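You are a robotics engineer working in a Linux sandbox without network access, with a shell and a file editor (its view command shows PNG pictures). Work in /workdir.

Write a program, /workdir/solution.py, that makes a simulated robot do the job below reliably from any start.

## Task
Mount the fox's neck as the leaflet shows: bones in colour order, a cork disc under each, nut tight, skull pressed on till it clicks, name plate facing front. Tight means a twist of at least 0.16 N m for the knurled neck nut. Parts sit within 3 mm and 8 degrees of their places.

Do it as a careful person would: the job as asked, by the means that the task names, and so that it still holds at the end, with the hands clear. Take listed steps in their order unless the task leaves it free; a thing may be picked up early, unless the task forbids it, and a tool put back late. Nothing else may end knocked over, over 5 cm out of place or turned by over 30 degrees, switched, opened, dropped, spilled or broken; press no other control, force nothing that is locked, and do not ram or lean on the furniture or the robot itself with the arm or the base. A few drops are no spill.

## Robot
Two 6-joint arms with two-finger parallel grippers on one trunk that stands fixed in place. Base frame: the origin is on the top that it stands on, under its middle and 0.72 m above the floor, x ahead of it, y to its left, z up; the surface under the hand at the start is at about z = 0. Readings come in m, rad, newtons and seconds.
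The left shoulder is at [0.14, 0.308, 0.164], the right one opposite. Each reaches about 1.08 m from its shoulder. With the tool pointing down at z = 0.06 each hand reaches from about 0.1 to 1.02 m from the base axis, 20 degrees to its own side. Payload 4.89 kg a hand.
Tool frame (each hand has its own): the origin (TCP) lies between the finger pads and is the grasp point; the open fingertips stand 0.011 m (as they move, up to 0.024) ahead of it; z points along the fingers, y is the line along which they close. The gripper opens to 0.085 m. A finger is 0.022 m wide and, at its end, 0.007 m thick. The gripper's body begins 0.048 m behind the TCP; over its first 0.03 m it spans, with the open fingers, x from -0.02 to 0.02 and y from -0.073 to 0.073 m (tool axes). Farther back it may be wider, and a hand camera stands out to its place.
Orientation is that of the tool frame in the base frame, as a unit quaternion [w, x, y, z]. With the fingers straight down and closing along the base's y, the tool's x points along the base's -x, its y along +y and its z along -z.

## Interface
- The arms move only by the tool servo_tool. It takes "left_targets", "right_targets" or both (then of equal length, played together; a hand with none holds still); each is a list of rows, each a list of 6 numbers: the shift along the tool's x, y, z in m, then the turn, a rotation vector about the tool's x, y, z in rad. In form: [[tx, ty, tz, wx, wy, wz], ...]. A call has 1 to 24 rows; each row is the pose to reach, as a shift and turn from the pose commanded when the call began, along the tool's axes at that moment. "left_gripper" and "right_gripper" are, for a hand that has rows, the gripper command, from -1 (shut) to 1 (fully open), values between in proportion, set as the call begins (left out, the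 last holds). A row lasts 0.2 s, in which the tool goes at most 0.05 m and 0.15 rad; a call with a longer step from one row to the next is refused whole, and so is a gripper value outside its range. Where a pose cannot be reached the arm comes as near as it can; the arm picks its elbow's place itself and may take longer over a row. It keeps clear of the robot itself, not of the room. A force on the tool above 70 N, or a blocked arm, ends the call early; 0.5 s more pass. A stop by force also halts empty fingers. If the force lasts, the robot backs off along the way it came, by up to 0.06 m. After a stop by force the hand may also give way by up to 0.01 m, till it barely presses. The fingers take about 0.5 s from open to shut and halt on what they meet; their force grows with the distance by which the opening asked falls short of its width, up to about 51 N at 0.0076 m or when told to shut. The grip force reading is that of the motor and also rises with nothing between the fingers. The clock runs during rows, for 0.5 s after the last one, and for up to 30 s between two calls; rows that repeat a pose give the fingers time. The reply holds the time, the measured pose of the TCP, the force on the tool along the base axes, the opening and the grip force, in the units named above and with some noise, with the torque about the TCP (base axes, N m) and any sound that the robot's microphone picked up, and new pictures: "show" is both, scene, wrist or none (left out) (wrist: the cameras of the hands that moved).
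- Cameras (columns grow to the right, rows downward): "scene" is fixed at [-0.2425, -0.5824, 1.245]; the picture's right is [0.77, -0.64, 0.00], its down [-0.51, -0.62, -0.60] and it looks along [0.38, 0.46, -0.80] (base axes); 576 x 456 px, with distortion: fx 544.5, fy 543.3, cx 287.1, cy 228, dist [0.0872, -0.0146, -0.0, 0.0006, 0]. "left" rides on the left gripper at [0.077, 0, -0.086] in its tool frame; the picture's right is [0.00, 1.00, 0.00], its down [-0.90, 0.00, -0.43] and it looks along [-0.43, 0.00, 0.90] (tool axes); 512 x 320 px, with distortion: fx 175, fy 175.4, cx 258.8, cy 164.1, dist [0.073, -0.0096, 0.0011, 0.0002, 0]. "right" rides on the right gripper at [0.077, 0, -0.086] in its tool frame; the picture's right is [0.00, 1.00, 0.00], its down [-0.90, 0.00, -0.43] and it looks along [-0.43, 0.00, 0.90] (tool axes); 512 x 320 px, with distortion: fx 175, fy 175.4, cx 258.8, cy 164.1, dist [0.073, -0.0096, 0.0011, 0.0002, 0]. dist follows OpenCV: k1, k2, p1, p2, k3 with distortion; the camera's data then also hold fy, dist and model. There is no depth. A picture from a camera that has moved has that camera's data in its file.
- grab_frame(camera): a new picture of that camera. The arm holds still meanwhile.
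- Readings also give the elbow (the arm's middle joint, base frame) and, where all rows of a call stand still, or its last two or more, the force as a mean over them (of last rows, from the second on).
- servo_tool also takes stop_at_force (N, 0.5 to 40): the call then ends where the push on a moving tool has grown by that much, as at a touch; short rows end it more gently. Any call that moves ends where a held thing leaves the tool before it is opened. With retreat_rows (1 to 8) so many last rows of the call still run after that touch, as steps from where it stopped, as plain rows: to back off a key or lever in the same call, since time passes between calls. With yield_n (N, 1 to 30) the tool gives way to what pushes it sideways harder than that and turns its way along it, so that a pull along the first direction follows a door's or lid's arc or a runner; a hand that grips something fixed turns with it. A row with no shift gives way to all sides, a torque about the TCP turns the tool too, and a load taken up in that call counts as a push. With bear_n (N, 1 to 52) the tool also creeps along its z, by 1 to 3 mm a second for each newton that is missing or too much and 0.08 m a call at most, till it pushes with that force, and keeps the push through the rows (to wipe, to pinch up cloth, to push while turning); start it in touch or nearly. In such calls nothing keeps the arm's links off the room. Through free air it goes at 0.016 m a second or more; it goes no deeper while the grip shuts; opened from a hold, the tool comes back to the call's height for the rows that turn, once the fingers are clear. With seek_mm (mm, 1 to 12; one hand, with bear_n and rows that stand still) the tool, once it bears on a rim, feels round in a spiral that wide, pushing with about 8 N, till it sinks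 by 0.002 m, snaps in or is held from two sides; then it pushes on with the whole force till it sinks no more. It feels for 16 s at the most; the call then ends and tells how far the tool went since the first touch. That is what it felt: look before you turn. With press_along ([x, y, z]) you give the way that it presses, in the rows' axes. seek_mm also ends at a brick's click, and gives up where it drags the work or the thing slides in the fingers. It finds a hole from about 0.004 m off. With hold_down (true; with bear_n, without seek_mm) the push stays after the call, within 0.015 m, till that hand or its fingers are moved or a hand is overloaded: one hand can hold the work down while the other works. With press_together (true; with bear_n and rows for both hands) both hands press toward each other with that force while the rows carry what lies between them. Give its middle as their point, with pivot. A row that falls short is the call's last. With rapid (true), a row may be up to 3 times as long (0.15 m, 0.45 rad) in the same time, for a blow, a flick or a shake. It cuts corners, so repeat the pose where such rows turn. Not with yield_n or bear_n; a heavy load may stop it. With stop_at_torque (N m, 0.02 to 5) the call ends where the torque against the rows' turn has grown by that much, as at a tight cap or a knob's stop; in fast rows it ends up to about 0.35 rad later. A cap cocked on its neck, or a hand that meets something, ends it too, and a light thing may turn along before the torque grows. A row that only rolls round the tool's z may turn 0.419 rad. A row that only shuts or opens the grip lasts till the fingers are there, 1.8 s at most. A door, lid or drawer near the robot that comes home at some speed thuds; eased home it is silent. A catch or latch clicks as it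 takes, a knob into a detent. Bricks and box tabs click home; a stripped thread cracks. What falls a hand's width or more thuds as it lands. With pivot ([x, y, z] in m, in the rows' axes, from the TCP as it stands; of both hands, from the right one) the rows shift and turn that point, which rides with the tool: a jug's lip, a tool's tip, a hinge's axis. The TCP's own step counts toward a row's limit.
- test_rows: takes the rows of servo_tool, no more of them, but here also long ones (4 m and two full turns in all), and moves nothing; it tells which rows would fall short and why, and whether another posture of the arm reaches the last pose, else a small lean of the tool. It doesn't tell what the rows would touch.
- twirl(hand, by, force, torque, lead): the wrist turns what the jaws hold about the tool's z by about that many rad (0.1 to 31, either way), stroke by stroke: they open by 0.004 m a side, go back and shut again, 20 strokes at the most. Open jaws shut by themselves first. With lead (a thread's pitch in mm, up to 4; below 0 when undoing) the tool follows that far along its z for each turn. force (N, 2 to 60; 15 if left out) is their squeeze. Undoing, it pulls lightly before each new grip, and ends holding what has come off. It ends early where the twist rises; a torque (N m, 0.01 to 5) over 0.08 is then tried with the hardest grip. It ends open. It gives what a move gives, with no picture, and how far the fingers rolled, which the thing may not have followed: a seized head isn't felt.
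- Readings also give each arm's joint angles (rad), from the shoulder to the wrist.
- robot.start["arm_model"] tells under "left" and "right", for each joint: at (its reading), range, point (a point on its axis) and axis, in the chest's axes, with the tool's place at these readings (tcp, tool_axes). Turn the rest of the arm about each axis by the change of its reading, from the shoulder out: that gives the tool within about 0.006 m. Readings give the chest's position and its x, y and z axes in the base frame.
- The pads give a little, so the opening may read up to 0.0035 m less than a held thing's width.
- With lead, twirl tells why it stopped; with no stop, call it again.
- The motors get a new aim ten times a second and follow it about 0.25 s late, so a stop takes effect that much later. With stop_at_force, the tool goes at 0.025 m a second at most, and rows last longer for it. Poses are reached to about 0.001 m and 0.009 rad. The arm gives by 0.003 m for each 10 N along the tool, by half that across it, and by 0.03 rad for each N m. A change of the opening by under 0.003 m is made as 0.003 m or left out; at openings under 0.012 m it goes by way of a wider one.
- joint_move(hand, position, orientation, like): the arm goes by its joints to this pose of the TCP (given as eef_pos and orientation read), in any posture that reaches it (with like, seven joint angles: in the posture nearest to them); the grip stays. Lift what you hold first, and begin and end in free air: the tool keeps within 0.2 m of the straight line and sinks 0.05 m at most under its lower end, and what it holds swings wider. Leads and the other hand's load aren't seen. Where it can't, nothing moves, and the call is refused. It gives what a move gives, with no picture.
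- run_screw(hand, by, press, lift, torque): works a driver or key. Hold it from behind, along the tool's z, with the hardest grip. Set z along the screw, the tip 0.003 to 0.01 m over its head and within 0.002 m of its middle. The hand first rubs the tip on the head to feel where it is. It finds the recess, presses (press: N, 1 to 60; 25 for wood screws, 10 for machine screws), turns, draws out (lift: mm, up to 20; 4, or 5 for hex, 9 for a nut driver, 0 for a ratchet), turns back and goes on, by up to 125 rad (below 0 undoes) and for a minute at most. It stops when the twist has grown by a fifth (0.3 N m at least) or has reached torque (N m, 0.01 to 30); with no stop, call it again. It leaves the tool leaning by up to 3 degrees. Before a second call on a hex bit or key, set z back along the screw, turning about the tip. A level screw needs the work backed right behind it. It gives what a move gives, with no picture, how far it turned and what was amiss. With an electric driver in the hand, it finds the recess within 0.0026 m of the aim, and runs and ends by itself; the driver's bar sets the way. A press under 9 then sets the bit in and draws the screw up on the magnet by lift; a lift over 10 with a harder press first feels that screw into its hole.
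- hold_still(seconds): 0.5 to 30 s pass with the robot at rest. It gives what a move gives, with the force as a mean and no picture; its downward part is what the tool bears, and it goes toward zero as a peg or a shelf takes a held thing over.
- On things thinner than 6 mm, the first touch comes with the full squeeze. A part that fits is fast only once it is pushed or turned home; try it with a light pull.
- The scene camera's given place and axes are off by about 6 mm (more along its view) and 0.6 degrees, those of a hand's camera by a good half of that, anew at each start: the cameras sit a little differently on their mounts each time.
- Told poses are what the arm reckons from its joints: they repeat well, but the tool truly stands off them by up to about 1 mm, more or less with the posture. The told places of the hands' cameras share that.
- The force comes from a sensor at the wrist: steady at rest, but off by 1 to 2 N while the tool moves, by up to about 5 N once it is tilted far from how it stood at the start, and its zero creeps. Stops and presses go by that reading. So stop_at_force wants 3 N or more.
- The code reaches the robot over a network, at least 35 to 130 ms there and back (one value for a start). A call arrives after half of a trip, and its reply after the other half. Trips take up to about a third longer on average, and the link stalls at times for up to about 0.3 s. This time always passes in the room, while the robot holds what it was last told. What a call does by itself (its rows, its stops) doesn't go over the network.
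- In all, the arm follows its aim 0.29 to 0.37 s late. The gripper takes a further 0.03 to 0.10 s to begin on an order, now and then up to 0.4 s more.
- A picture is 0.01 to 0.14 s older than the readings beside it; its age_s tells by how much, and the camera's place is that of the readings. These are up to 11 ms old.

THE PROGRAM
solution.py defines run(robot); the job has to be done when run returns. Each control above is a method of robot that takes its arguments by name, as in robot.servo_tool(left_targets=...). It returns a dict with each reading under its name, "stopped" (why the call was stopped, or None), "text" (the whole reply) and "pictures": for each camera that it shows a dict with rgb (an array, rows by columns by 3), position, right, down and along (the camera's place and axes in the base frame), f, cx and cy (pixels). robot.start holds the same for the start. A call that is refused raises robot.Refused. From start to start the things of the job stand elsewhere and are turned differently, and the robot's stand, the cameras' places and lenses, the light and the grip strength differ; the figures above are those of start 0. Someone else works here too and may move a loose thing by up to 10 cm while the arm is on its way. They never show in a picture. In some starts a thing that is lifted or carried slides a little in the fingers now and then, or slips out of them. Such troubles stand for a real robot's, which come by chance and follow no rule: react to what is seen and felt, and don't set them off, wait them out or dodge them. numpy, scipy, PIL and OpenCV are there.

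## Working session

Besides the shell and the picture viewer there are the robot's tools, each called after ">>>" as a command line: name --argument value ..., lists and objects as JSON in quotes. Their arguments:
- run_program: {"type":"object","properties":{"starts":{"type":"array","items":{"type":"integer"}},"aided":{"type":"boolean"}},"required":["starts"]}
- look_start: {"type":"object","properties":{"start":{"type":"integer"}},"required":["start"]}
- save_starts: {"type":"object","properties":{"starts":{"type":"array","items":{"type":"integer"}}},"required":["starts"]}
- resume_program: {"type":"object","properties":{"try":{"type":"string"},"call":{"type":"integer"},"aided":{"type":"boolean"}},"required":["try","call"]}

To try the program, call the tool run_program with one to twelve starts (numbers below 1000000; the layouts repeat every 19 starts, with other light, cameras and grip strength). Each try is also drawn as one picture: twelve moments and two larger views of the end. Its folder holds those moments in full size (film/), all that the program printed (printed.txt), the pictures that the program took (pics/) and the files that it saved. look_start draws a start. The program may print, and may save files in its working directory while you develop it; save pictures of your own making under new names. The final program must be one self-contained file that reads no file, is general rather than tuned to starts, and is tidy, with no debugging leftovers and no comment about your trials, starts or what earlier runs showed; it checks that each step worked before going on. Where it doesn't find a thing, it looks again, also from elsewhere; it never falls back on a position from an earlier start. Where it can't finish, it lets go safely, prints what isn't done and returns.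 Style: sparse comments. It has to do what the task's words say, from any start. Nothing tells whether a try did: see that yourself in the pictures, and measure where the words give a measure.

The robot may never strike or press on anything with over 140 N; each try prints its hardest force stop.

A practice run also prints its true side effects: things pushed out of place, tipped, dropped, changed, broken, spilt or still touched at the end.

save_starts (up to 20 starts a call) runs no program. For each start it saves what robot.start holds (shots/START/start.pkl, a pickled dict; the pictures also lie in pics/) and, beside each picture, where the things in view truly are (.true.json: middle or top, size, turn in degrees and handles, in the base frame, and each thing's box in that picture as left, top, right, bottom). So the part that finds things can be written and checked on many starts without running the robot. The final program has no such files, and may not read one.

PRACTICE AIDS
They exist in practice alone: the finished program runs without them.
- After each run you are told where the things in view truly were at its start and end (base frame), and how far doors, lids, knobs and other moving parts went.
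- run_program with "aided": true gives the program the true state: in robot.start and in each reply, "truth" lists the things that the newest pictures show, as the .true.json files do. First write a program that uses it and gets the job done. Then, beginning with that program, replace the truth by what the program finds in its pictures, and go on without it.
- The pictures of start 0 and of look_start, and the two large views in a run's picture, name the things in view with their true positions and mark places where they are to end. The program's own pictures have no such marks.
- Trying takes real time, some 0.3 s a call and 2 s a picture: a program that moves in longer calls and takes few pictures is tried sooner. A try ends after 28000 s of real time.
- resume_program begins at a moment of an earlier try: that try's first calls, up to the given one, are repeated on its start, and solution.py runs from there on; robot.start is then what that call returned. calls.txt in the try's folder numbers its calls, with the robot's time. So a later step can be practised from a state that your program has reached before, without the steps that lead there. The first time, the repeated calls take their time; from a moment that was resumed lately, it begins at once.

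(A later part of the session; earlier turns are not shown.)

```bash
cd /workdir && ls && wc -l src/*.py && cat build.sh && cat src/a_base.py src/a_debug.py src/b_parts.py
```

```text
body.py
build.sh
crop.py
dev.py
dev2.py
dev3.py
e.py
fing.py
geo.py
geofit.py
kin.py
l2.sh
layouts.py
lg.sh
lib0.py
lib1.py
lib2.py
lib3.py
mock.py
pics
refcal.pkl
refcal.py
refcal2.pkl
runs
scen1.py
scen2.py
scen_lib.py
shots
show.py
skullfit.py
solution.py
src
src_016
src_mid
st.py
start0
sub.py
t.py
t2.py
t3.py
t4.py
t5.py
t6.py
v
   92 src/a_base.py
   20 src/a_debug.py
  192 src/b_parts.py
  167 src/c_view.py
  236 src/d_sight.py
  143 src/e_linkage.py
  198 src/f_arm.py
  192 src/g_scene.py
   57 src/h_grasp.py
  139 src/i_cell.py
  171 src/j_handler.py
  285 src/k_job.py
 1892 total
#!/bin/bash
cd /workdir
if [ "$1" = final ]; then cat src/*.py | grep -v '#dbg' > solution.py; else cat src/*.py $1 > solution.py; fi
python3 -c "import ast;ast.parse(open('solution.py').read())" && wc -l solution.py
"""Mounts the fox's neck: collar, name plate, eight discs and bones, nut, skull."""
import copy
import itertools

import cv2
import numpy as np
from scipy.spatial.transform import Rotation

MM = 0.001
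UP = np.array([0.0, 0.0, 1.0])


class Trouble(Exception):
    """A step did not work out; it may be tried again."""


class Missed(Trouble):
    """The plinth may not be where it was measured."""


def rot(v):
    return cv2.Rodrigues(np.array(v, float))[0]


def rotvec(R):
    v = np.array([R[2, 1] - R[1, 2], R[0, 2] - R[2, 0], R[1, 0] - R[0, 1]]) / 2
    if np.trace(R) < -0.9:
        return cv2.Rodrigues(np.ascontiguousarray(R))[0].ravel()
    return v / np.sinc(np.arctan2(norm(v), (np.trace(R) - 1) / 2) / np.pi)


def norm(v):
    return np.linalg.norm(v, axis=-1)


def wrap(a):
    return (a + np.pi) % (2 * np.pi) - np.pi


def pose(p=(0, 0, 0), R=np.eye(3)):
    T = np.eye(4)
    T[:3, :3], T[:3, 3] = R, p
    return T


def flat(x, y, z, yaw=0.0):
    return pose((x, y, z), rot((0, 0, yaw)))


def inv(T):
    return pose(-T[:3, :3].T @ T[:3, 3], T[:3, :3].T)


def put(T, points):
    return np.asarray(points, float) @ T[:3, :3].T + T[:3, 3]


def moved(T, shift):
    return pose(shift) @ T


def nudged(T, d, about=np.zeros(3)):
    """T shifted by d[:3] and turned by d[3:] about a point, all in its own axes."""
    return T @ pose(about + d[:3], rot(d[3:6])) @ pose(-about)


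def blend(A, B, share):
    return pose(A[:3, 3] + share * (B[:3, 3] - A[:3, 3]),
                A[:3, :3] @ rot(share * rotvec(A[:3, :3].T @ B[:3, :3])))


def gap(A, B):
    """Distance and angle between two poses."""
    return norm(A[:3, 3] - B[:3, 3]), norm(rotvec(A[:3, :3].T @ B[:3, :3]))


def covers(T, half, points):
    """Whether points lie over a rectangle."""
    return (np.abs(put(inv(T), points)[..., :2]) < half).all(-1)


def yaw_of(T):
    return np.arctan2(T[1, 0], T[0, 0])


def level_frame(T, point):
    """The level frame at a point of a posed thing."""
    return flat(*put(T, point), yaw_of(T))


def lean_of(T):
    return np.arccos(np.clip(T[2, 2], -1, 1))
import pickle, time, traceback  #dbg
np.set_printoptions(precision=1, suppress=True, linewidth=200)  #dbg
LOG = []  #dbg
def note(*a):  #dbg
    with open('log.txt', 'a') as f: print(*a, file=f)  #dbg
def keep_view(arm, frame):  #dbg
    LOG.append(0); last = {k: v for k, v in arm.cell.reply.items() if k not in ('pictures', 'arm_model')}  #dbg
    state = dict(mount=arm.mount, colour=arm.board_colour, part=arm.part and arm.part.name, in_hand=arm.in_hand, plinth=arm.plinth)  #dbg
    s = arm.cell.scene; state['scene'] = dict(board=s.board, plinth=s.plinth, **{k: [(t.part.name, t.T, t.sure) for t in getattr(s, k)] for k in ('loose', 'stands', 'mounted', 'misses')})  #dbg
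    pickle.dump(dict(pic=frame['pictures'][arm.side], hand=arm.side, last=last, truth=frame.get('truth'), **state), open('v%03d.pkl' % len(LOG), 'wb'))  #dbg
    note('   view v%03d' % len(LOG))  #dbg
def trace(arm, poses, options):  #dbg
    o = arm.cell.reply; T = arm.pose  #dbg
    extra = [l[:230] for l in o['text'].split('\n') if not l.startswith(('left', 'right', 'chest', 'time_s'))]  #dbg
    opt = {k: v for k, v in options.items() if 'targets' not in k and 'gripper' not in k}  #dbg
    note('%6.1f' % o['time_s'], arm.side[0], len(poses), 'P' if arm.part else 'T', (arm.part_pose if arm.part else T)[:3, 3] * 1e3, 'e', (T[:3, 3] - poses[-1][:3, 3]) * 1e3 if poses else '', 'F', arm.force, 'w %.1f' % (arm.reading('gripper_width') * 1e3), *opt.values(), *extra)  #dbg
def keep_state(job, number):  #dbg
    if job.scene.plinth is None: return  #dbg
    pack = lambda things: [(t.part.name, t.T) for t in things]; s = job.scene  #dbg
    pickle.dump(dict(board=s.board, plinth=s.plinth, loose=pack(s.loose), stands=pack(s.stands), mounted=pack(s.mounted), time=job.reply['time_s'], arms=[dict(mount=a.mount, board_colour=a.board_colour, plinth=a.plinth, aim=a.aim, opening=a.opening) for a in job.arms]), open('state%02d.pkl' % number, 'wb'))  #dbg


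# Shapes of the things, as unions of convex solids.

def ring(radius, z, count=24):
    a = np.arange(count) * 2 * np.pi / count
    return np.c_[radius * np.cos(a), radius * np.sin(a), np.full(count, z)]


def drum(*sections):
    return np.concatenate([ring(radius, z) for radius, z in sections])


def oblong(x, y, z, centre=(0, 0)):
    return np.array([[x, y, z], [-x, y, z], [-x, -y, z], [x, -y, z]]) + [*centre, 0]


def block(x, y, z0, z1, centre=(0, 0)):
    return np.r_[oblong(x, y, z0, centre), oblong(x, y, z1, centre)]


def egg(centre, radii, turn=0.0):
    ball = drum(*[(np.cos(a), np.sin(a)) for a in np.radians(range(-90, 91, 30))])[::2]
    return (ball * radii) @ rot((0, 0, turn)).T + centre


def tubes(path, radius):
    return [np.r_[egg(a, radius), egg(b, radius)] for a, b in zip(path, path[1:])]


def mirrored(solids):
    return solids + [solid * [1, -1, 1] for solid in solids]


class Part:
    """A kind of thing. Its sizes are given in mm, from the lower end of its hole.

    grip is the point between the pads, low the height of the fingers' lowest point, and period
    the turn after which it looks the same (0 if it is round). Once dropped, it may rest with any
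    of downs pointing down; its first few solids, the core, are then pinched across one of axes.
    """

    def __init__(self, name, solids, hue, saturation, width=0, grip=(0, 0, 0), low=1.2, period=2 * np.pi, hole=0,
                 downs=(), core=1, axes=(2,)):
        self.name, self.hue, self.saturation, self.period = name, np.radians(hue), saturation, period
        self.width, self.grip, self.low, self.hole = width * MM, np.array(grip) * MM, low * MM, hole * MM
        self.set_solids([solid * MM for solid in solids])
        self.core, self.axes = np.concatenate(self.solids[:core]), axes
        self.rests = [np.eye(4)] + [self.resting(rot((0, np.arctan2(np.hypot(x, y), -z), 0)) @ rot((0, 0, -np.arctan2(y, x))))
                                    for x, y, z in downs]

    def set_solids(self, solids):
        self.solids, self.points = solids, np.concatenate(solids)
        self.height = self.points[:, 2].max()
        self.radius = norm(self.points[:, :2]).max()

    def resting(self, R):
        """Its pose when it is turned by R and rests on the ground, over the origin."""
        return pose(-np.r_[(R @ self.grip)[:2], (self.points @ R[2]).min()], R)

    def lying(self, rest):
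        """This kind of thing in a resting pose, as a kind of its own."""
        other = copy.copy(self)
        other.set_solids([put(rest, solid) for solid in self.solids])
        other.grip = put(rest, self.grip)
        if abs(rest[2, 2]) < 0.99:
            other.period, other.hole = 2 * np.pi, 0
        return other

    def likeness(self, view):
        """How much each pixel looks like this thing, up to 1."""
        hue = np.clip(2 - np.abs(wrap(view.hue - self.hue)) / (0.12 if 0.2 < self.hue < 1 else 0.2), 0, 1)
        strong = np.clip((view.saturation / self.saturation - 0.37) / 0.28, 0, 1)
        return hue * strong * np.clip((view.rgb.max(2) / view.level - 0.2) / 0.15, 0, 1)

    def contrast(self, view):
        """An image that is high on this thing and falls off evenly across its outline."""
        c = chroma(view.rgb) * np.exp(-1j * self.hue)
        return np.maximum(c.real - np.abs(c.imag), 0).astype(np.float32)

    def colour_fit(self, rgb):
        hue = wrap(np.angle(chroma(rgb)) - self.hue) / (0.19 if 0.2 < self.hue < 1 else 0.3)
        saturation = np.log((1.001 - rgb.min() / rgb.max()) / self.saturation) / 0.38
        return 1 / (1 + hue ** 4 + saturation ** 4)


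class Pale(Part):
    def likeness(self, view):
        return np.clip(np.log(self.contrast(view) / view.level + 0.01) / 0.55, -0.6, 1.5)

    def contrast(self, view):
        return view.rgb.min(2)

    def colour_fit(self, rgb):
        return 1 / (1 + ((1 - rgb.min() / rgb.max()) / 0.3) ** 4)


class Dark(Part):
    """Black, with a label in the given colour."""

    def label(self, view):
        return Part.likeness(self, view)

    def likeness(self, view):
        return np.maximum(np.clip((0.6 - view.rgb.max(2) / view.level) / 0.35, 0, 1), self.label(view))

    def contrast(self, view):
        return -view.rgb[..., 2] - 0.5 * view.rgb[..., 0]

    def colour_fit(self, rgb):
        return float(rgb.min() > 0.7 * rgb.max() or rgb[0] > rgb[1] > rgb[2])


class Slate(Part):
    def likeness(self, view):
        return np.clip(view.saturation * np.cos(view.hue - self.hue) / self.saturation, -0.3, 1.5)

    def contrast(self, view):
        return -view.rgb[..., 0]

    def colour_fit(self, rgb):
        return float(rgb[2] > rgb[0])


def chroma(rgb):
    """A colour as a complex number whose angle is its hue."""
    return rgb @ (np.array([2, -1, -1]) / 6 ** 0.5 + np.array([0, 1j, -1j]) / 2 ** 0.5)


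def bone(colour, hue, saturation, length, width, wing=(4.3, 9.0, 3.7), sweep=0.11):
    body = drum((9.6, 0), (10.4, 1.1), (10.4, 15.9), (9.6, 17))
    spine = egg(((length + 5.5) / 2, 0, 8.5), ((length - 26.5) / 2, 2.1, 4.6))
    side = [egg((-1.2, width / 2 - 0.3 - wing[1], 8.5), wing, sweep), egg((12.7, 8.35, 8.5), (3.5, 2.6, 6.5))]
    side += tubes([(4, 8, 8.5), (12, 8.3, 8.5), (17.3, 5.2, 8.5), (20.1, 0, 8.5)], 2.2)
    return Part(colour + ' bone', [body, spine] + mirrored(side), hue, saturation, width, (-2, 0, 8.5), hole=7.8,
                downs=[(-0.87, 0.5, 0)], core=None, axes=(0,))


def skull_solids():
    cuts = [ring(1, 0, 16)[:, [2, 0, 1]] * (0, y, z) + (x, 0, middle)
            for x, y, middle, z in [(30.8, 15.7, 29.3, 12.8), (66.5, 10.4, 26, 11.5), (110.1, 6.4, 20.2, 4)]]
    arch = [(12.8, 21.7, 22.3), (24.3, 34.2, 23.8), (38.6, 34.4, 23.2), (54.3, 27.6, 23.1), (65.2, 12.5, 22.8)]
    return [egg((10.6, 0, 28.9), (26.6, 21.6, 16.6)), np.r_[cuts[0], cuts[1]], np.r_[cuts[1], cuts[2]],
            drum((6, 0), (6, 14))] + mirrored(tubes(arch, 2.5))


BONES = [bone('purple', -95, 0.5, 66, 38), bone('blue', -132, 0.65, 57, 42), bone('teal', -176, 0.6, 51, 44),
         bone('green', 122, 0.46, 47, 44), bone('yellow', 51, 0.66, 45, 42), bone('orange', 23, 0.69, 43, 40),
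         bone('red', 1, 0.6, 52, 36), bone('pink', -32, 0.38, 36, 56, (7.1, 11.5, 3.7), 0.16)]
COLLAR = Part('collar', [drum((20, 0), (20, 8), (12, 18))], 22, 0.44, 40, (0, 0, 5), period=0, hole=10.5,
              downs=[(0, 0, 1), (1, 0, 0), (10, 0, 8)])
DISC = Part('cork disc', [drum((12, 0), (12, 4))], 32, 0.39, 24, (0, 0, 2), low=-3.5, period=0, hole=11, downs=[(1, 0, 0)])
NUT = Part('nut', [drum((13, 5), (13, 13)), drum((6, 0), (6, 5))], 41, 0.57, 26, (0, 0, 9), low=2.4, period=0, hole=6,
           downs=[(0, 0, 1), (1, 0, 0), (5, 0, -7)])
PLATE = Dark('name plate', [block(28, 2.5, 0, 29)], 47, 0.55, 5, (12, 0, 22), low=15.6, period=np.pi,
             downs=[(0, -1, 0)], axes=(2, 1, 0))
PLATE_TOP = Dark('name plate', [block(28, 2.5, 9, 29)], 47, 0.55, period=np.pi)
LABEL = np.array([(x, 2.5, z) for x in (-25, 25) for z in (12, 27)]) * MM
HOLDER = Part('holder', [block(35.5, 10.7, -5, 8.2, (0.8, -0.3))], 31, 0.4)
SKULL = Pale('skull', skull_solids(), 0, 0, 42, (1, 0, 29), low=17.6,
             downs=[(1, 5, 9), (1, -5, 9), (1, 5, -8), (1, -5, -8)], axes=(0,))
PLINTH = Slate('plinth', [block(60, 100, -24, 0)], -138, 0.15, period=np.pi)

BOARD_HALF = np.array([0.16, 0.45])
BOARD_TOP = 0.009
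PLINTH_HALF = np.array([0.06, 0.1])
PLINTH_HEIGHT = 0.024
# What a thing waits on: how high it holds the thing above the board, and its shape.
STANDS = {DISC: (0.009, [block(0.009, 0.009, -0.009, 0), block(0.004, 0.004, 0, 0.012)]),
          PLATE: (0.005, HOLDER.solids), SKULL: (0.003, [block(0.042, 0.02, -0.003, 0.012, (0.06, 0))])}
# On the plinth, from the middle of its top; its front is toward -x.
ROD_FOOT = np.array([0.010, -0.030, 0.0])
ROD_LENGTH = 0.209
SQUARE_LENGTH = 0.1815
THREAD_PITCH = 0.001
SOCKET_DEPTH = 0.011
SLOT_FLOOR = np.array([-0.044, 0.0, -0.009])
SLOT_FRAME = oblong(0.0075, 0.0345, 0, SLOT_FLOOR[:2])
SLOT_MOUTH = oblong(0.0029, 0.02875, 0, SLOT_FLOOR[:2])


def fingertip(width):
    """How far the fingertips stand ahead of the TCP at an opening."""
    return np.sqrt(0.0575 ** 2 - (width / 2 - 0.0056) ** 2) - 0.033


def hand_solids(width):
    end, y = fingertip(width), width / 2
    return [block(0.02, 0.04, -0.08, -0.055)] + mirrored([
        block(0.0105, 0.0035, end - 0.0375, end - 0.0005, (0, y + 0.0035)),
        np.r_[oblong(0.0075, 0.006, end - 0.006, (0, y + 0.008)), oblong(0.01, 0.008, end - 0.036, (0, y + 0.01))],
        np.r_[oblong(0.016, 0.016, end - 0.042, (0, y + 0.019)), oblong(0.018, 0.025, -0.085, (0, 0.034))]])
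```

```bash
cd /workdir && cat src/c_view.py src/d_sight.py
```

```text
# Pictures and the fitting of shapes to them.

class View:
    """One picture of a hand camera, with the tool's pose and opening at that moment."""

    def __init__(self, picture, tool, width):
        u, _, v = np.linalg.svd(np.array([picture['right'], picture['down'], picture['along']], float).T)
        self.told = pose(picture['position'], u @ v)
        self.f = np.array([picture['f'], picture.get('fy', picture['f'])])
        self.c = np.array([picture['cx'], picture['cy']])
        self.dist = np.array(picture.get('dist', np.zeros(5)), float)
        self.raw = np.asarray(picture['rgb'], np.float32) / 255
        self.tool, self.width = tool, width
        self.correct(np.eye(4), np.full(3, 0.4))

    def correct(self, mount, board_colour, scene=None):
        """Applies the camera's offset on its mount, and takes the board's colour for grey."""
        self.T = self.told @ mount
        self.free = 1 - cv2.dilate(self.silhouette(self.tool, hand_solids(self.width)), np.ones((5, 5), np.uint8))
        self.level = float(np.mean(board_colour))
        self.rgb = (self.raw * self.level / board_colour).astype(np.float32)
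        if scene and scene.plinth is not None:
            self.rgb /= self.local_tint(scene)
        self.warmth = self.rgb[..., 0] - self.rgb[..., 2]
        soft = cv2.GaussianBlur(self.rgb, (0, 0), 0.6)
        self.hue = np.angle(chroma(soft))
        self.saturation = 1 - (soft.min(2) + 0.01) / (soft.max(2) + 0.01)
        return self

    def local_tint(self, scene):
        """The light's colour across the picture, from the bare parts of the board."""
        uv = np.indices(self.free.shape)[::-1, 2::4, 2::4].transpose(1, 2, 0)
        bare = (self.free[2::4, 2::4] * covers(scene.board, BOARD_HALF - 0.012, self.at_height(uv, BOARD_TOP))
                * ~covers(scene.plinth, PLINTH_HALF + 0.02, self.at_height(uv, scene.plinth[2, 3])))
        shade = np.log(cv2.resize(self.rgb, bare.shape[::-1], interpolation=cv2.INTER_AREA) + 0.01)
        shade -= shade.mean(2, keepdims=True)
        tint, blur = 0, 0.04 * self.f[0] / self.T[2, 3] / 4
        for tolerance in (0.25, 0.12):
            weight = bare / (1 + (norm(shade - tint) / tolerance) ** 4)
            tint = cv2.GaussianBlur(shade * weight[..., None], (0, 0), blur)
            tint /= cv2.GaussianBlur(weight, (0, 0), blur)[..., None] + 0.03
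        return np.exp(cv2.resize(tint, self.free.shape[::-1]))

    def project(self, points):
        q = put(inv(self.T), points)
        depth = np.maximum(q[..., 2], 1e-3)
        x, y = q[..., 0] / depth, q[..., 1] / depth
        k1, k2, p1, p2, k3 = self.dist
        r2 = np.minimum(x * x + y * y, 4.0)
        g = 1 + r2 * (k1 + r2 * (k2 + r2 * k3))
        return np.stack([x * g + 2 * p1 * x * y + p2 * (r2 + 2 * x * x),
                         y * g + p1 * (r2 + 2 * y * y) + 2 * p2 * x * y], -1) * self.f + self.c

    def shows(self, uv, margin=4):
        """Which pixels lie in the picture and are not hidden by the hand."""
        h, w = self.raw.shape[:2]
        ok = ((uv >= margin) & (uv <= np.array([w - 1, h - 1]) - margin)).all(-1)
        u, v = np.round(uv[ok]).astype(int).T
        ok[ok] = self.free[v, u] > 0
        return ok

    def at_height(self, uv, z):
        """The points at a height that pixels show."""
        ray = np.insert((uv - self.c) / self.f, 2, 1, -1)
        for _ in range(6):
            ray[..., :2] += (uv - self.project(put(self.T, ray))) / self.f / (0.85 + 0.15 * norm(ray)[..., None] ** 2)
        way = ray @ self.T[:3, :3].T
        return self.T[:3, 3] + way * (z - self.T[2, 3]) / np.minimum(way[..., 2:], -0.01)

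    def silhouette(self, T, solids, corner=(0, 0), shape=None):
        mask = np.zeros(shape or self.raw.shape[:2], np.uint8)
        for solid in solids:
            uv = self.project(put(T, solid)) - corner
            cv2.fillConvexPoly(mask, np.round(uv[hull(uv)] * 16).astype(np.int32), 1, shift=4)
        return mask


def sample(image, uv, how=cv2.INTER_LINEAR):
    uv = np.asarray(uv, np.float32)
    return cv2.remap(image.astype(np.float32, copy=False), uv[..., 0], uv[..., 1], how, borderMode=cv2.BORDER_CONSTANT)


def hull(uv):
    return cv2.convexHull(np.asarray(uv, np.float32), returnPoints=False).ravel()


def within(polygon, uv, margin=0.0):
    """Which points lie in a convex polygon (in the order that hull gives), grown by margin."""
    d = np.roll(polygon, -1, 0) - polygon
    n = np.c_[d[:, 1], -d[:, 0]] / np.maximum(norm(d), 1e-9)[:, None]
    return (uv @ n.T - (polygon * n).sum(1) < margin).all(1)


def outline(view, T, solids):
    """Points along the outline of a union of convex solids, and its direction at each."""
    pixels = [view.project(put(T, solid)) for solid in solids]
    orders = [hull(uv) for uv in pixels]
    points, ways = [], []
    for i, (solid, uv, order) in enumerate(zip(solids, pixels, orders)):
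        lengths = norm(uv[np.roll(order, -1)] - uv[order])
        ends = np.r_[0, np.cumsum(lengths)]
        s = np.arange(0.75, min(ends[-1], 3000), 1.5)
        k = np.searchsorted(ends, s, 'right') - 1
        way = (solid[np.roll(order, -1)] - solid[order])[k]
        point = solid[order][k] + way * ((s - ends[k]) / lengths[k])[:, None]
        at = view.project(put(T, point))
        keep = view.shows(at)
        for j in set(range(len(solids))) - {i}:
            keep &= ~within(pixels[j][orders[j]], at, 1.0)
        points.append(point[keep])
        ways.append(way[keep])
    return np.concatenate(points), np.concatenate(ways)


def edge_set(view, image, lines, placed, x, weight=1.0):
    """Input for fit: lines on a thing whose pose under the parameters x is placed(x)."""
    points, ways = lines
    uv = view.project(put(placed(x), points))
    d = view.project(put(placed(x), points + 0.01 * ways)) - uv
    normal = np.c_[d[:, 1], -d[:, 0]] / np.maximum(norm(d), 1e-9)[:, None]
    return image, uv, normal, weight, lambda y: view.project(put(placed(y), points))


def seek_edges(image, uv, normal, reach):
    """Along each normal, the offset at which the image falls most steeply, and by how much."""
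    s = np.arange(-reach - 1.5, reach + 1.6, 0.5)
    profile = sample(image, uv[:, None] + normal[:, None] * s[:, None], cv2.INTER_CUBIC)
    fall, s = profile[:, :-3] - profile[:, 3:], s[:-3] + 0.75
    k = 1 + np.argmax((fall * np.exp(-0.5 * (s / reach) ** 2))[:, 1:-1], 1)
    a, b, c = (fall[np.arange(len(k)), k + i] for i in (-1, 0, 1))
    offset = s[k] + 0.5 * np.clip(0.5 * (c - a) / np.maximum(2 * b - a - c, 1e-6), -1, 1)
    return offset, np.maximum(b, 0)


def fit(edges, spread, reaches, start=None):
    """Robust fit of parameters to image edges.

    edges(x) lists the edge sets; spread is each parameter's prior deviation from zero.
    Returns the parameters and the share of the points that lie on an edge.
    """
    spread = np.array(spread, float)
    x = np.zeros(len(spread)) if start is None else np.array(start, float)
    free = np.flatnonzero(spread)
    share = 0.0
    for reach in reaches:
        J, r, w = [], [], []
        for image, uv, normal, weight, project in edges(x):
            if len(uv) < 3:
                continue
            offset, strength = seek_edges(image, uv, normal, reach)
            steps = [project(x + 1e-3 * spread * (np.arange(len(x)) == i)) - uv for i in free]
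            J.append(np.array([(step * normal).sum(1) / 1e-3 for step in steps]).T)
            r.append(offset)
            w.append(weight * np.minimum(strength / max(np.percentile(strength, 70), 0.02), 1) ** 2)
        if not r:
            return x, 0.0
        J, r, w = np.concatenate(J), np.concatenate(r), np.concatenate(w)
        d = np.zeros(len(free))
        for scale in (reach, reach / 2, reach / 3, reach / 4):
            k = w / (1 + ((r - J @ d) / max(scale, 0.4)) ** 2) ** 2
            d = np.linalg.solve((J.T * k) @ J + np.eye(len(free)), (J.T * k) @ r - x[free] / spread[free])
        x[free] += d * spread[free]
        share = np.mean((np.abs(r - J @ d) < 0.8) & (w > 0.1 * w.max()))
    return x, share



# Finding things.

SEARCH_STEP = 0.002


def grid(frame, half, z, step=SEARCH_STEP):
    x, y = (np.arange(-h, h + step / 2, step) for h in half)
    return put(frame, np.stack(np.meshgrid(x, y, [z - frame[2, 3]], indexing='ij'), -1)[:, :, 0])


def find_board(views):
    """The board's pose, from its wooden rim."""
    step, size = 0.004, np.array([0.55, 0.75])
    points = grid(flat(0.4, 0, 0), size, BOARD_TOP, step)
    ridge = np.zeros(points.shape[:2], np.float32)
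    for view in views:
        warm = sample(view.warmth * view.free, view.project(points))
        ridge = np.maximum(ridge, np.clip(cv2.morphologyEx(warm, cv2.MORPH_TOPHAT, np.ones((7, 7))) / 0.1, 0, 1))
    ridge = cv2.GaussianBlur(ridge, (0, 0), 1)
    best = (0, None)
    for yaw in np.radians(np.arange(-30, 30.1, 1)):
        corners = put(flat(0, 0, 0, yaw), oblong(*(BOARD_HALF - 0.005), 0))[:, 1::-1] / step
        half = np.ceil(corners.max(0)).astype(int) + 1
        rim = np.zeros(2 * half[::-1] + 1, np.float32)
        cv2.polylines(rim, [np.round(corners + half).astype(np.int32)], True, 1.0)
        _, score, _, (j, i) = cv2.minMaxLoc(cv2.matchTemplate(ridge, rim / rim.sum(), cv2.TM_CCORR))
        if score > best[0]:
            best = score, flat(*points[i + half[1], j + half[0]], yaw)
    return best[1] if best[0] > 0.35 else None


def board_colour(views, board):
    points = grid(board, BOARD_HALF - 0.02, BOARD_TOP, 0.005)
    pixels = np.concatenate([sample(v.raw, v.project(points))[v.shows(v.project(points))] for v in views])
    grey = pixels.mean(1) + 1e-3
    return np.median(pixels / grey[:, None], 0) * np.median(grey)


def stencil(view, part, T, corner, shape):
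    """Masks of a part's surface and of a band around it, in a window of the picture."""
    inside = view.silhouette(T, part.solids, corner, shape)
    band = cv2.dilate(inside, np.ones((7, 7), np.uint8)) - inside
    if part.hole:
        inside &= 1 - view.silhouette(T, [ring(0.6 * part.hole, part.height * (T[2, 2] > 0), 8)], corner, shape)
    return inside, band


def in_sight(view, part, T):
    return view.shows(view.project(put(T, part.points[::3]))).mean()


def match(view, part, T):
    """How well a part at a pose explains the picture, up to about 1."""
    inside, band = (mask & view.free > 0 for mask in stencil(view, part, T, (0, 0), None))
    if not inside.any() or not band.any():
        return 0.0
    likeness = part.likeness(view)
    return part.colour_fit(np.median(view.rgb[inside], 0) + 1e-4) * (likeness[inside].mean() - likeness[band].mean())


def refine(views, part, T, spread, reaches=(3, 2, 1.5, 1.5)):
    """The pose near T at which a part's outline fits best, and how sure that sighting is."""
    images, frame = [part.contrast(view) for view in views], level_frame(T, part.grip)

    def placed(x):
        return nudged(frame, x) @ inv(frame) @ T

    def edges(x):
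        return [edge_set(v, image, outline(v, placed(x), part.solids), placed, x) for v, image in zip(views, images)]

    x, share = fit(edges, spread, reaches)
    return placed(x), np.sqrt(share * np.clip(np.mean([match(view, part, placed(x)) for view in views] or 0), 0, 1))


def slide(views, part, T, reaches=(3, 2, 1.5, 1.5)):
    """Like refine, for a part that keeps its height and lean."""
    return refine(views, part, T, [0.003, 0.003, 0, 0, 0, 0.12 if part.period or abs(T[2, 2]) < 0.99 else 0], reaches)


def best_turn(view, part, likeness, centre):
    """The flat pose near a point at which a part's silhouette covers most of its colour."""
    middle = UP * part.points[:, 2].mean()
    uv = view.project(centre + middle)
    sweep = view.project(centre + drum((part.radius, part.points[:, 2].min()), (part.radius, part.height)))
    size = int(np.abs(sweep - uv).max()) + 4
    slack = size * (3 if part.period == 0 else 5) // 10
    if size > 200:
        return 0, None
    window = cv2.getRectSubPix(np.pad(likeness, 1).astype(np.float32), (2 * (size + slack) + 1,) * 2, tuple(uv + 1))
    best = (-1, None)
    for yaw in np.arange(0, part.period or 0.1, np.pi / 15):
        inside, band = stencil(view, part, flat(*centre, yaw), uv - size, (2 * size + 1,) * 2)
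        kernel = (inside / max(inside.sum(), 1) - band / max(band.sum(), 1)).astype(np.float32)
        _, score, _, spot = cv2.minMaxLoc(cv2.matchTemplate(window, kernel, cv2.TM_CCORR))
        if score > best[0]:
            best = score, flat(*(view.at_height(uv + spot - slack, (centre + middle)[2]) - middle), yaw)
    return best


def search(view, part, places, allowed, count):
    """Flat poses on a grid of places at which the part is seen, with their scores."""
    likeness = part.likeness(view) * view.free
    core = max(np.ptp(part.solids[0], axis=0)[:2].min() / SEARCH_STEP, 8)
    plan = sample(likeness, view.project(places + UP * part.points[:, 2].mean()))
    heat = (cv2.GaussianBlur(plan, (0, 0), core / 3.5) - 0.7 * cv2.GaussianBlur(plan, (0, 0), core)) * allowed
    found = []
    for _ in range(count):
        _, top, _, (j, i) = cv2.minMaxLoc(heat)
        if top < 0.15:
            break
        cv2.circle(heat, (j, i), int(1.3 * core), 0, -1)
        score, T = best_turn(view, part, likeness, places[i, j])
        if score > 0.2 and norm(T[:3, 3] - places[i, j]) > 0.006:
            score, T = best_turn(view, part, likeness, T[:3, 3])
        if score < 0.2 or any(gap(T, other)[0] < 0.005 for _, other in found):
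            continue
        T, score = slide([view], part, T)
        found.append((score * min(1, 1.5 * in_sight(view, part, T)), T))
    return found


def best_first(found):
    return sorted(found, key=lambda f: -f[0])


def locate(views, part, places, count, allowed=True):
    """Like search, best first, and each sighting is weighed by all the views that ought to show it."""
    sightings = [search(view, part, places, allowed, count) for view in views]
    weighed = []
    for score, T in itertools.chain(*sightings):
        votes = [max([0] + [s for s, U in seen if gap(T, U)[0] < 0.012])
                 for view, seen in zip(views, sightings) if in_sight(view, part, T) > 0.9]
        weighed.append((0.6 * score + 0.4 * np.mean(votes or [0]), T))
    found = []
    for score, T in best_first(weighed):
        if all(gap(T, U)[0] > 0.018 for _, U in found):
            found.append((score, T))
    return found


def slot_in_front(views, plinth):
    """The plinth's pose, turned so that the brass frame of its slot is at the front."""
    def brass(T):
        return sum(view.warmth[view.silhouette(T, [SLOT_FRAME]) > 0].sum() for view in views)

    return max(plinth, plinth @ flat(0, 0, 0, np.pi), key=brass)


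def label_seen(views, T):
    """How clearly the name plate at a pose shows its label: from -1 to 1, and 0 if it faces away."""
    total, area = 0.0, 30.0
    for view in views:
        if put(inv(T), view.T[:3, 3])[1] > 0.02:
            mask = view.silhouette(T, [LABEL]) & view.free > 0
            total, area = total + (2 * PLATE.label(view)[mask] - 1).sum(), area + mask.sum()
    return total / area


def plate_way_round(views, T, likely):
    """Of the poses that give the plate the same outline, the one that fits its label and a likely pose."""
    middle = UP * PLATE.height / 2
    twins = [T @ pose(middle, np.diag(signs)) @ pose(-middle) for signs in ((1, 1, 1), (-1, -1, 1), (1, -1, -1), (-1, 1, -1))]
    note('label', np.array([100 * label_seen(views, U) for U in twins]))  #dbg
    return max(twins, key=lambda U: label_seen(views, U) - 0.05 * gap(U, likely)[1])


def finger_lines():
    """The sharp edges of the fully open pads, in the tool's frame."""
    points, ways = [], []
    for side in (1, -1):
        for a, b, count in [((8, 42.6, 10.7), (-8, 42.6, 10.7), 12), ((-10.2, 42.6, 5), (-10.2, 42.6, -24), 30),
                            ((-10.2, 43.6, -26.3), (-10.2, 46.1, -26.3), 4)]:
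            a, b = np.array([a, b]) * [MM, side * MM, MM]
            points.append(np.linspace(a, b, count))
            ways.append(np.tile((a - b) * side, (count, 1)))
    return np.concatenate(points), np.concatenate(ways)


def through(view, mount, T):
    """The pose at which T would appear if the camera sat on its mount with another offset."""
    return view.T @ inv(view.told @ nudged(np.eye(4), mount)) @ T


def rough_mount(views):
    """The camera's shift on its mount, from where the open fingers appear."""
    def fall(shift):
        _, uv, normal, _, _ = edge_set(views[0], None, finger_lines(),
                                       lambda x: through(views[0], x, views[0].tool), shift)
        both = np.array([uv - 1.5 * normal, uv + 1.5 * normal])
        return sum(np.clip(np.diff(sample(grey, both), axis=0), -0.1, 0.15).sum() for grey in greys)

    greys = [view.rgb.mean(2) for view in views]
    across, along = np.arange(-6, 6.1, 1.5) * MM, np.arange(-10, 10.1, 2.5) * MM
    return max((np.r_[shift, 0, 0, 0] for shift in itertools.product(across, across, along)), key=fall)


def plinth_edges(view, placed, x, rod=False):
    def edges(image, solid):
        return edge_set(view, image, outline(view, placed(x), [solid]), placed, x)

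    sets = [edges(view.warmth, SLOT_FRAME), edges(-view.warmth, SLOT_MOUTH)]
    if rod:
        points, ways = outline(view, placed(x), [block(0.0035, 0.0035, 0.12, SQUARE_LENGTH, ROD_FOOT[:2])])
        upright = np.abs(ways[:, 2]) > 0.01
        sets.append(edge_set(view, -view.rgb.mean(2), (points[upright], ways[upright]), placed, x, 0.5))
    return sets


def calibrate(views, close_views, mount, plinth):
    """Fits the camera's offset to the fingers, and with it the plinth to its slot and rod."""
    def edges(x, rod):
        sets = []
        for view in views + close_views:
            sets.append(edge_set(view, -view.rgb.mean(2), finger_lines(),
                                 lambda y, v=view: through(v, y[:6], v.tool), x, 0.5))
            if plinth is not None:
                sets += plinth_edges(view, lambda y, v=view: through(v, y[:6], nudged(plinth, y[6:])), x,
                                     rod and view in close_views)
        return sets

    spread = [0.004, 0.004, 0.005, 0.006, 0.006, 0.006, 0.005, 0.005, 0.0005, 0, 0, 0.03]
    x, _ = fit(lambda x: edges(x, False), spread, (3, 3, 2, 2), np.r_[mount, np.zeros(6)])
    x, share = fit(lambda x: edges(x, True), spread, (4, 3, 2, 1.5, 1.5), x)
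    return x[:6], None if plinth is None else nudged(plinth, x[6:]), share


def sight_slot(views, plinth):
    """The plinth's pose as these views show it at the slot."""
    def placed(x):
        return nudged(plinth, x, SLOT_FLOOR)

    x, share = fit(lambda x: [edges for view in views for edges in plinth_edges(view, placed, x)],
                   [0.002, 0.002, 0, 0, 0, 0.01], (3, 2, 1.5, 1.5))
    return placed(x), share
```

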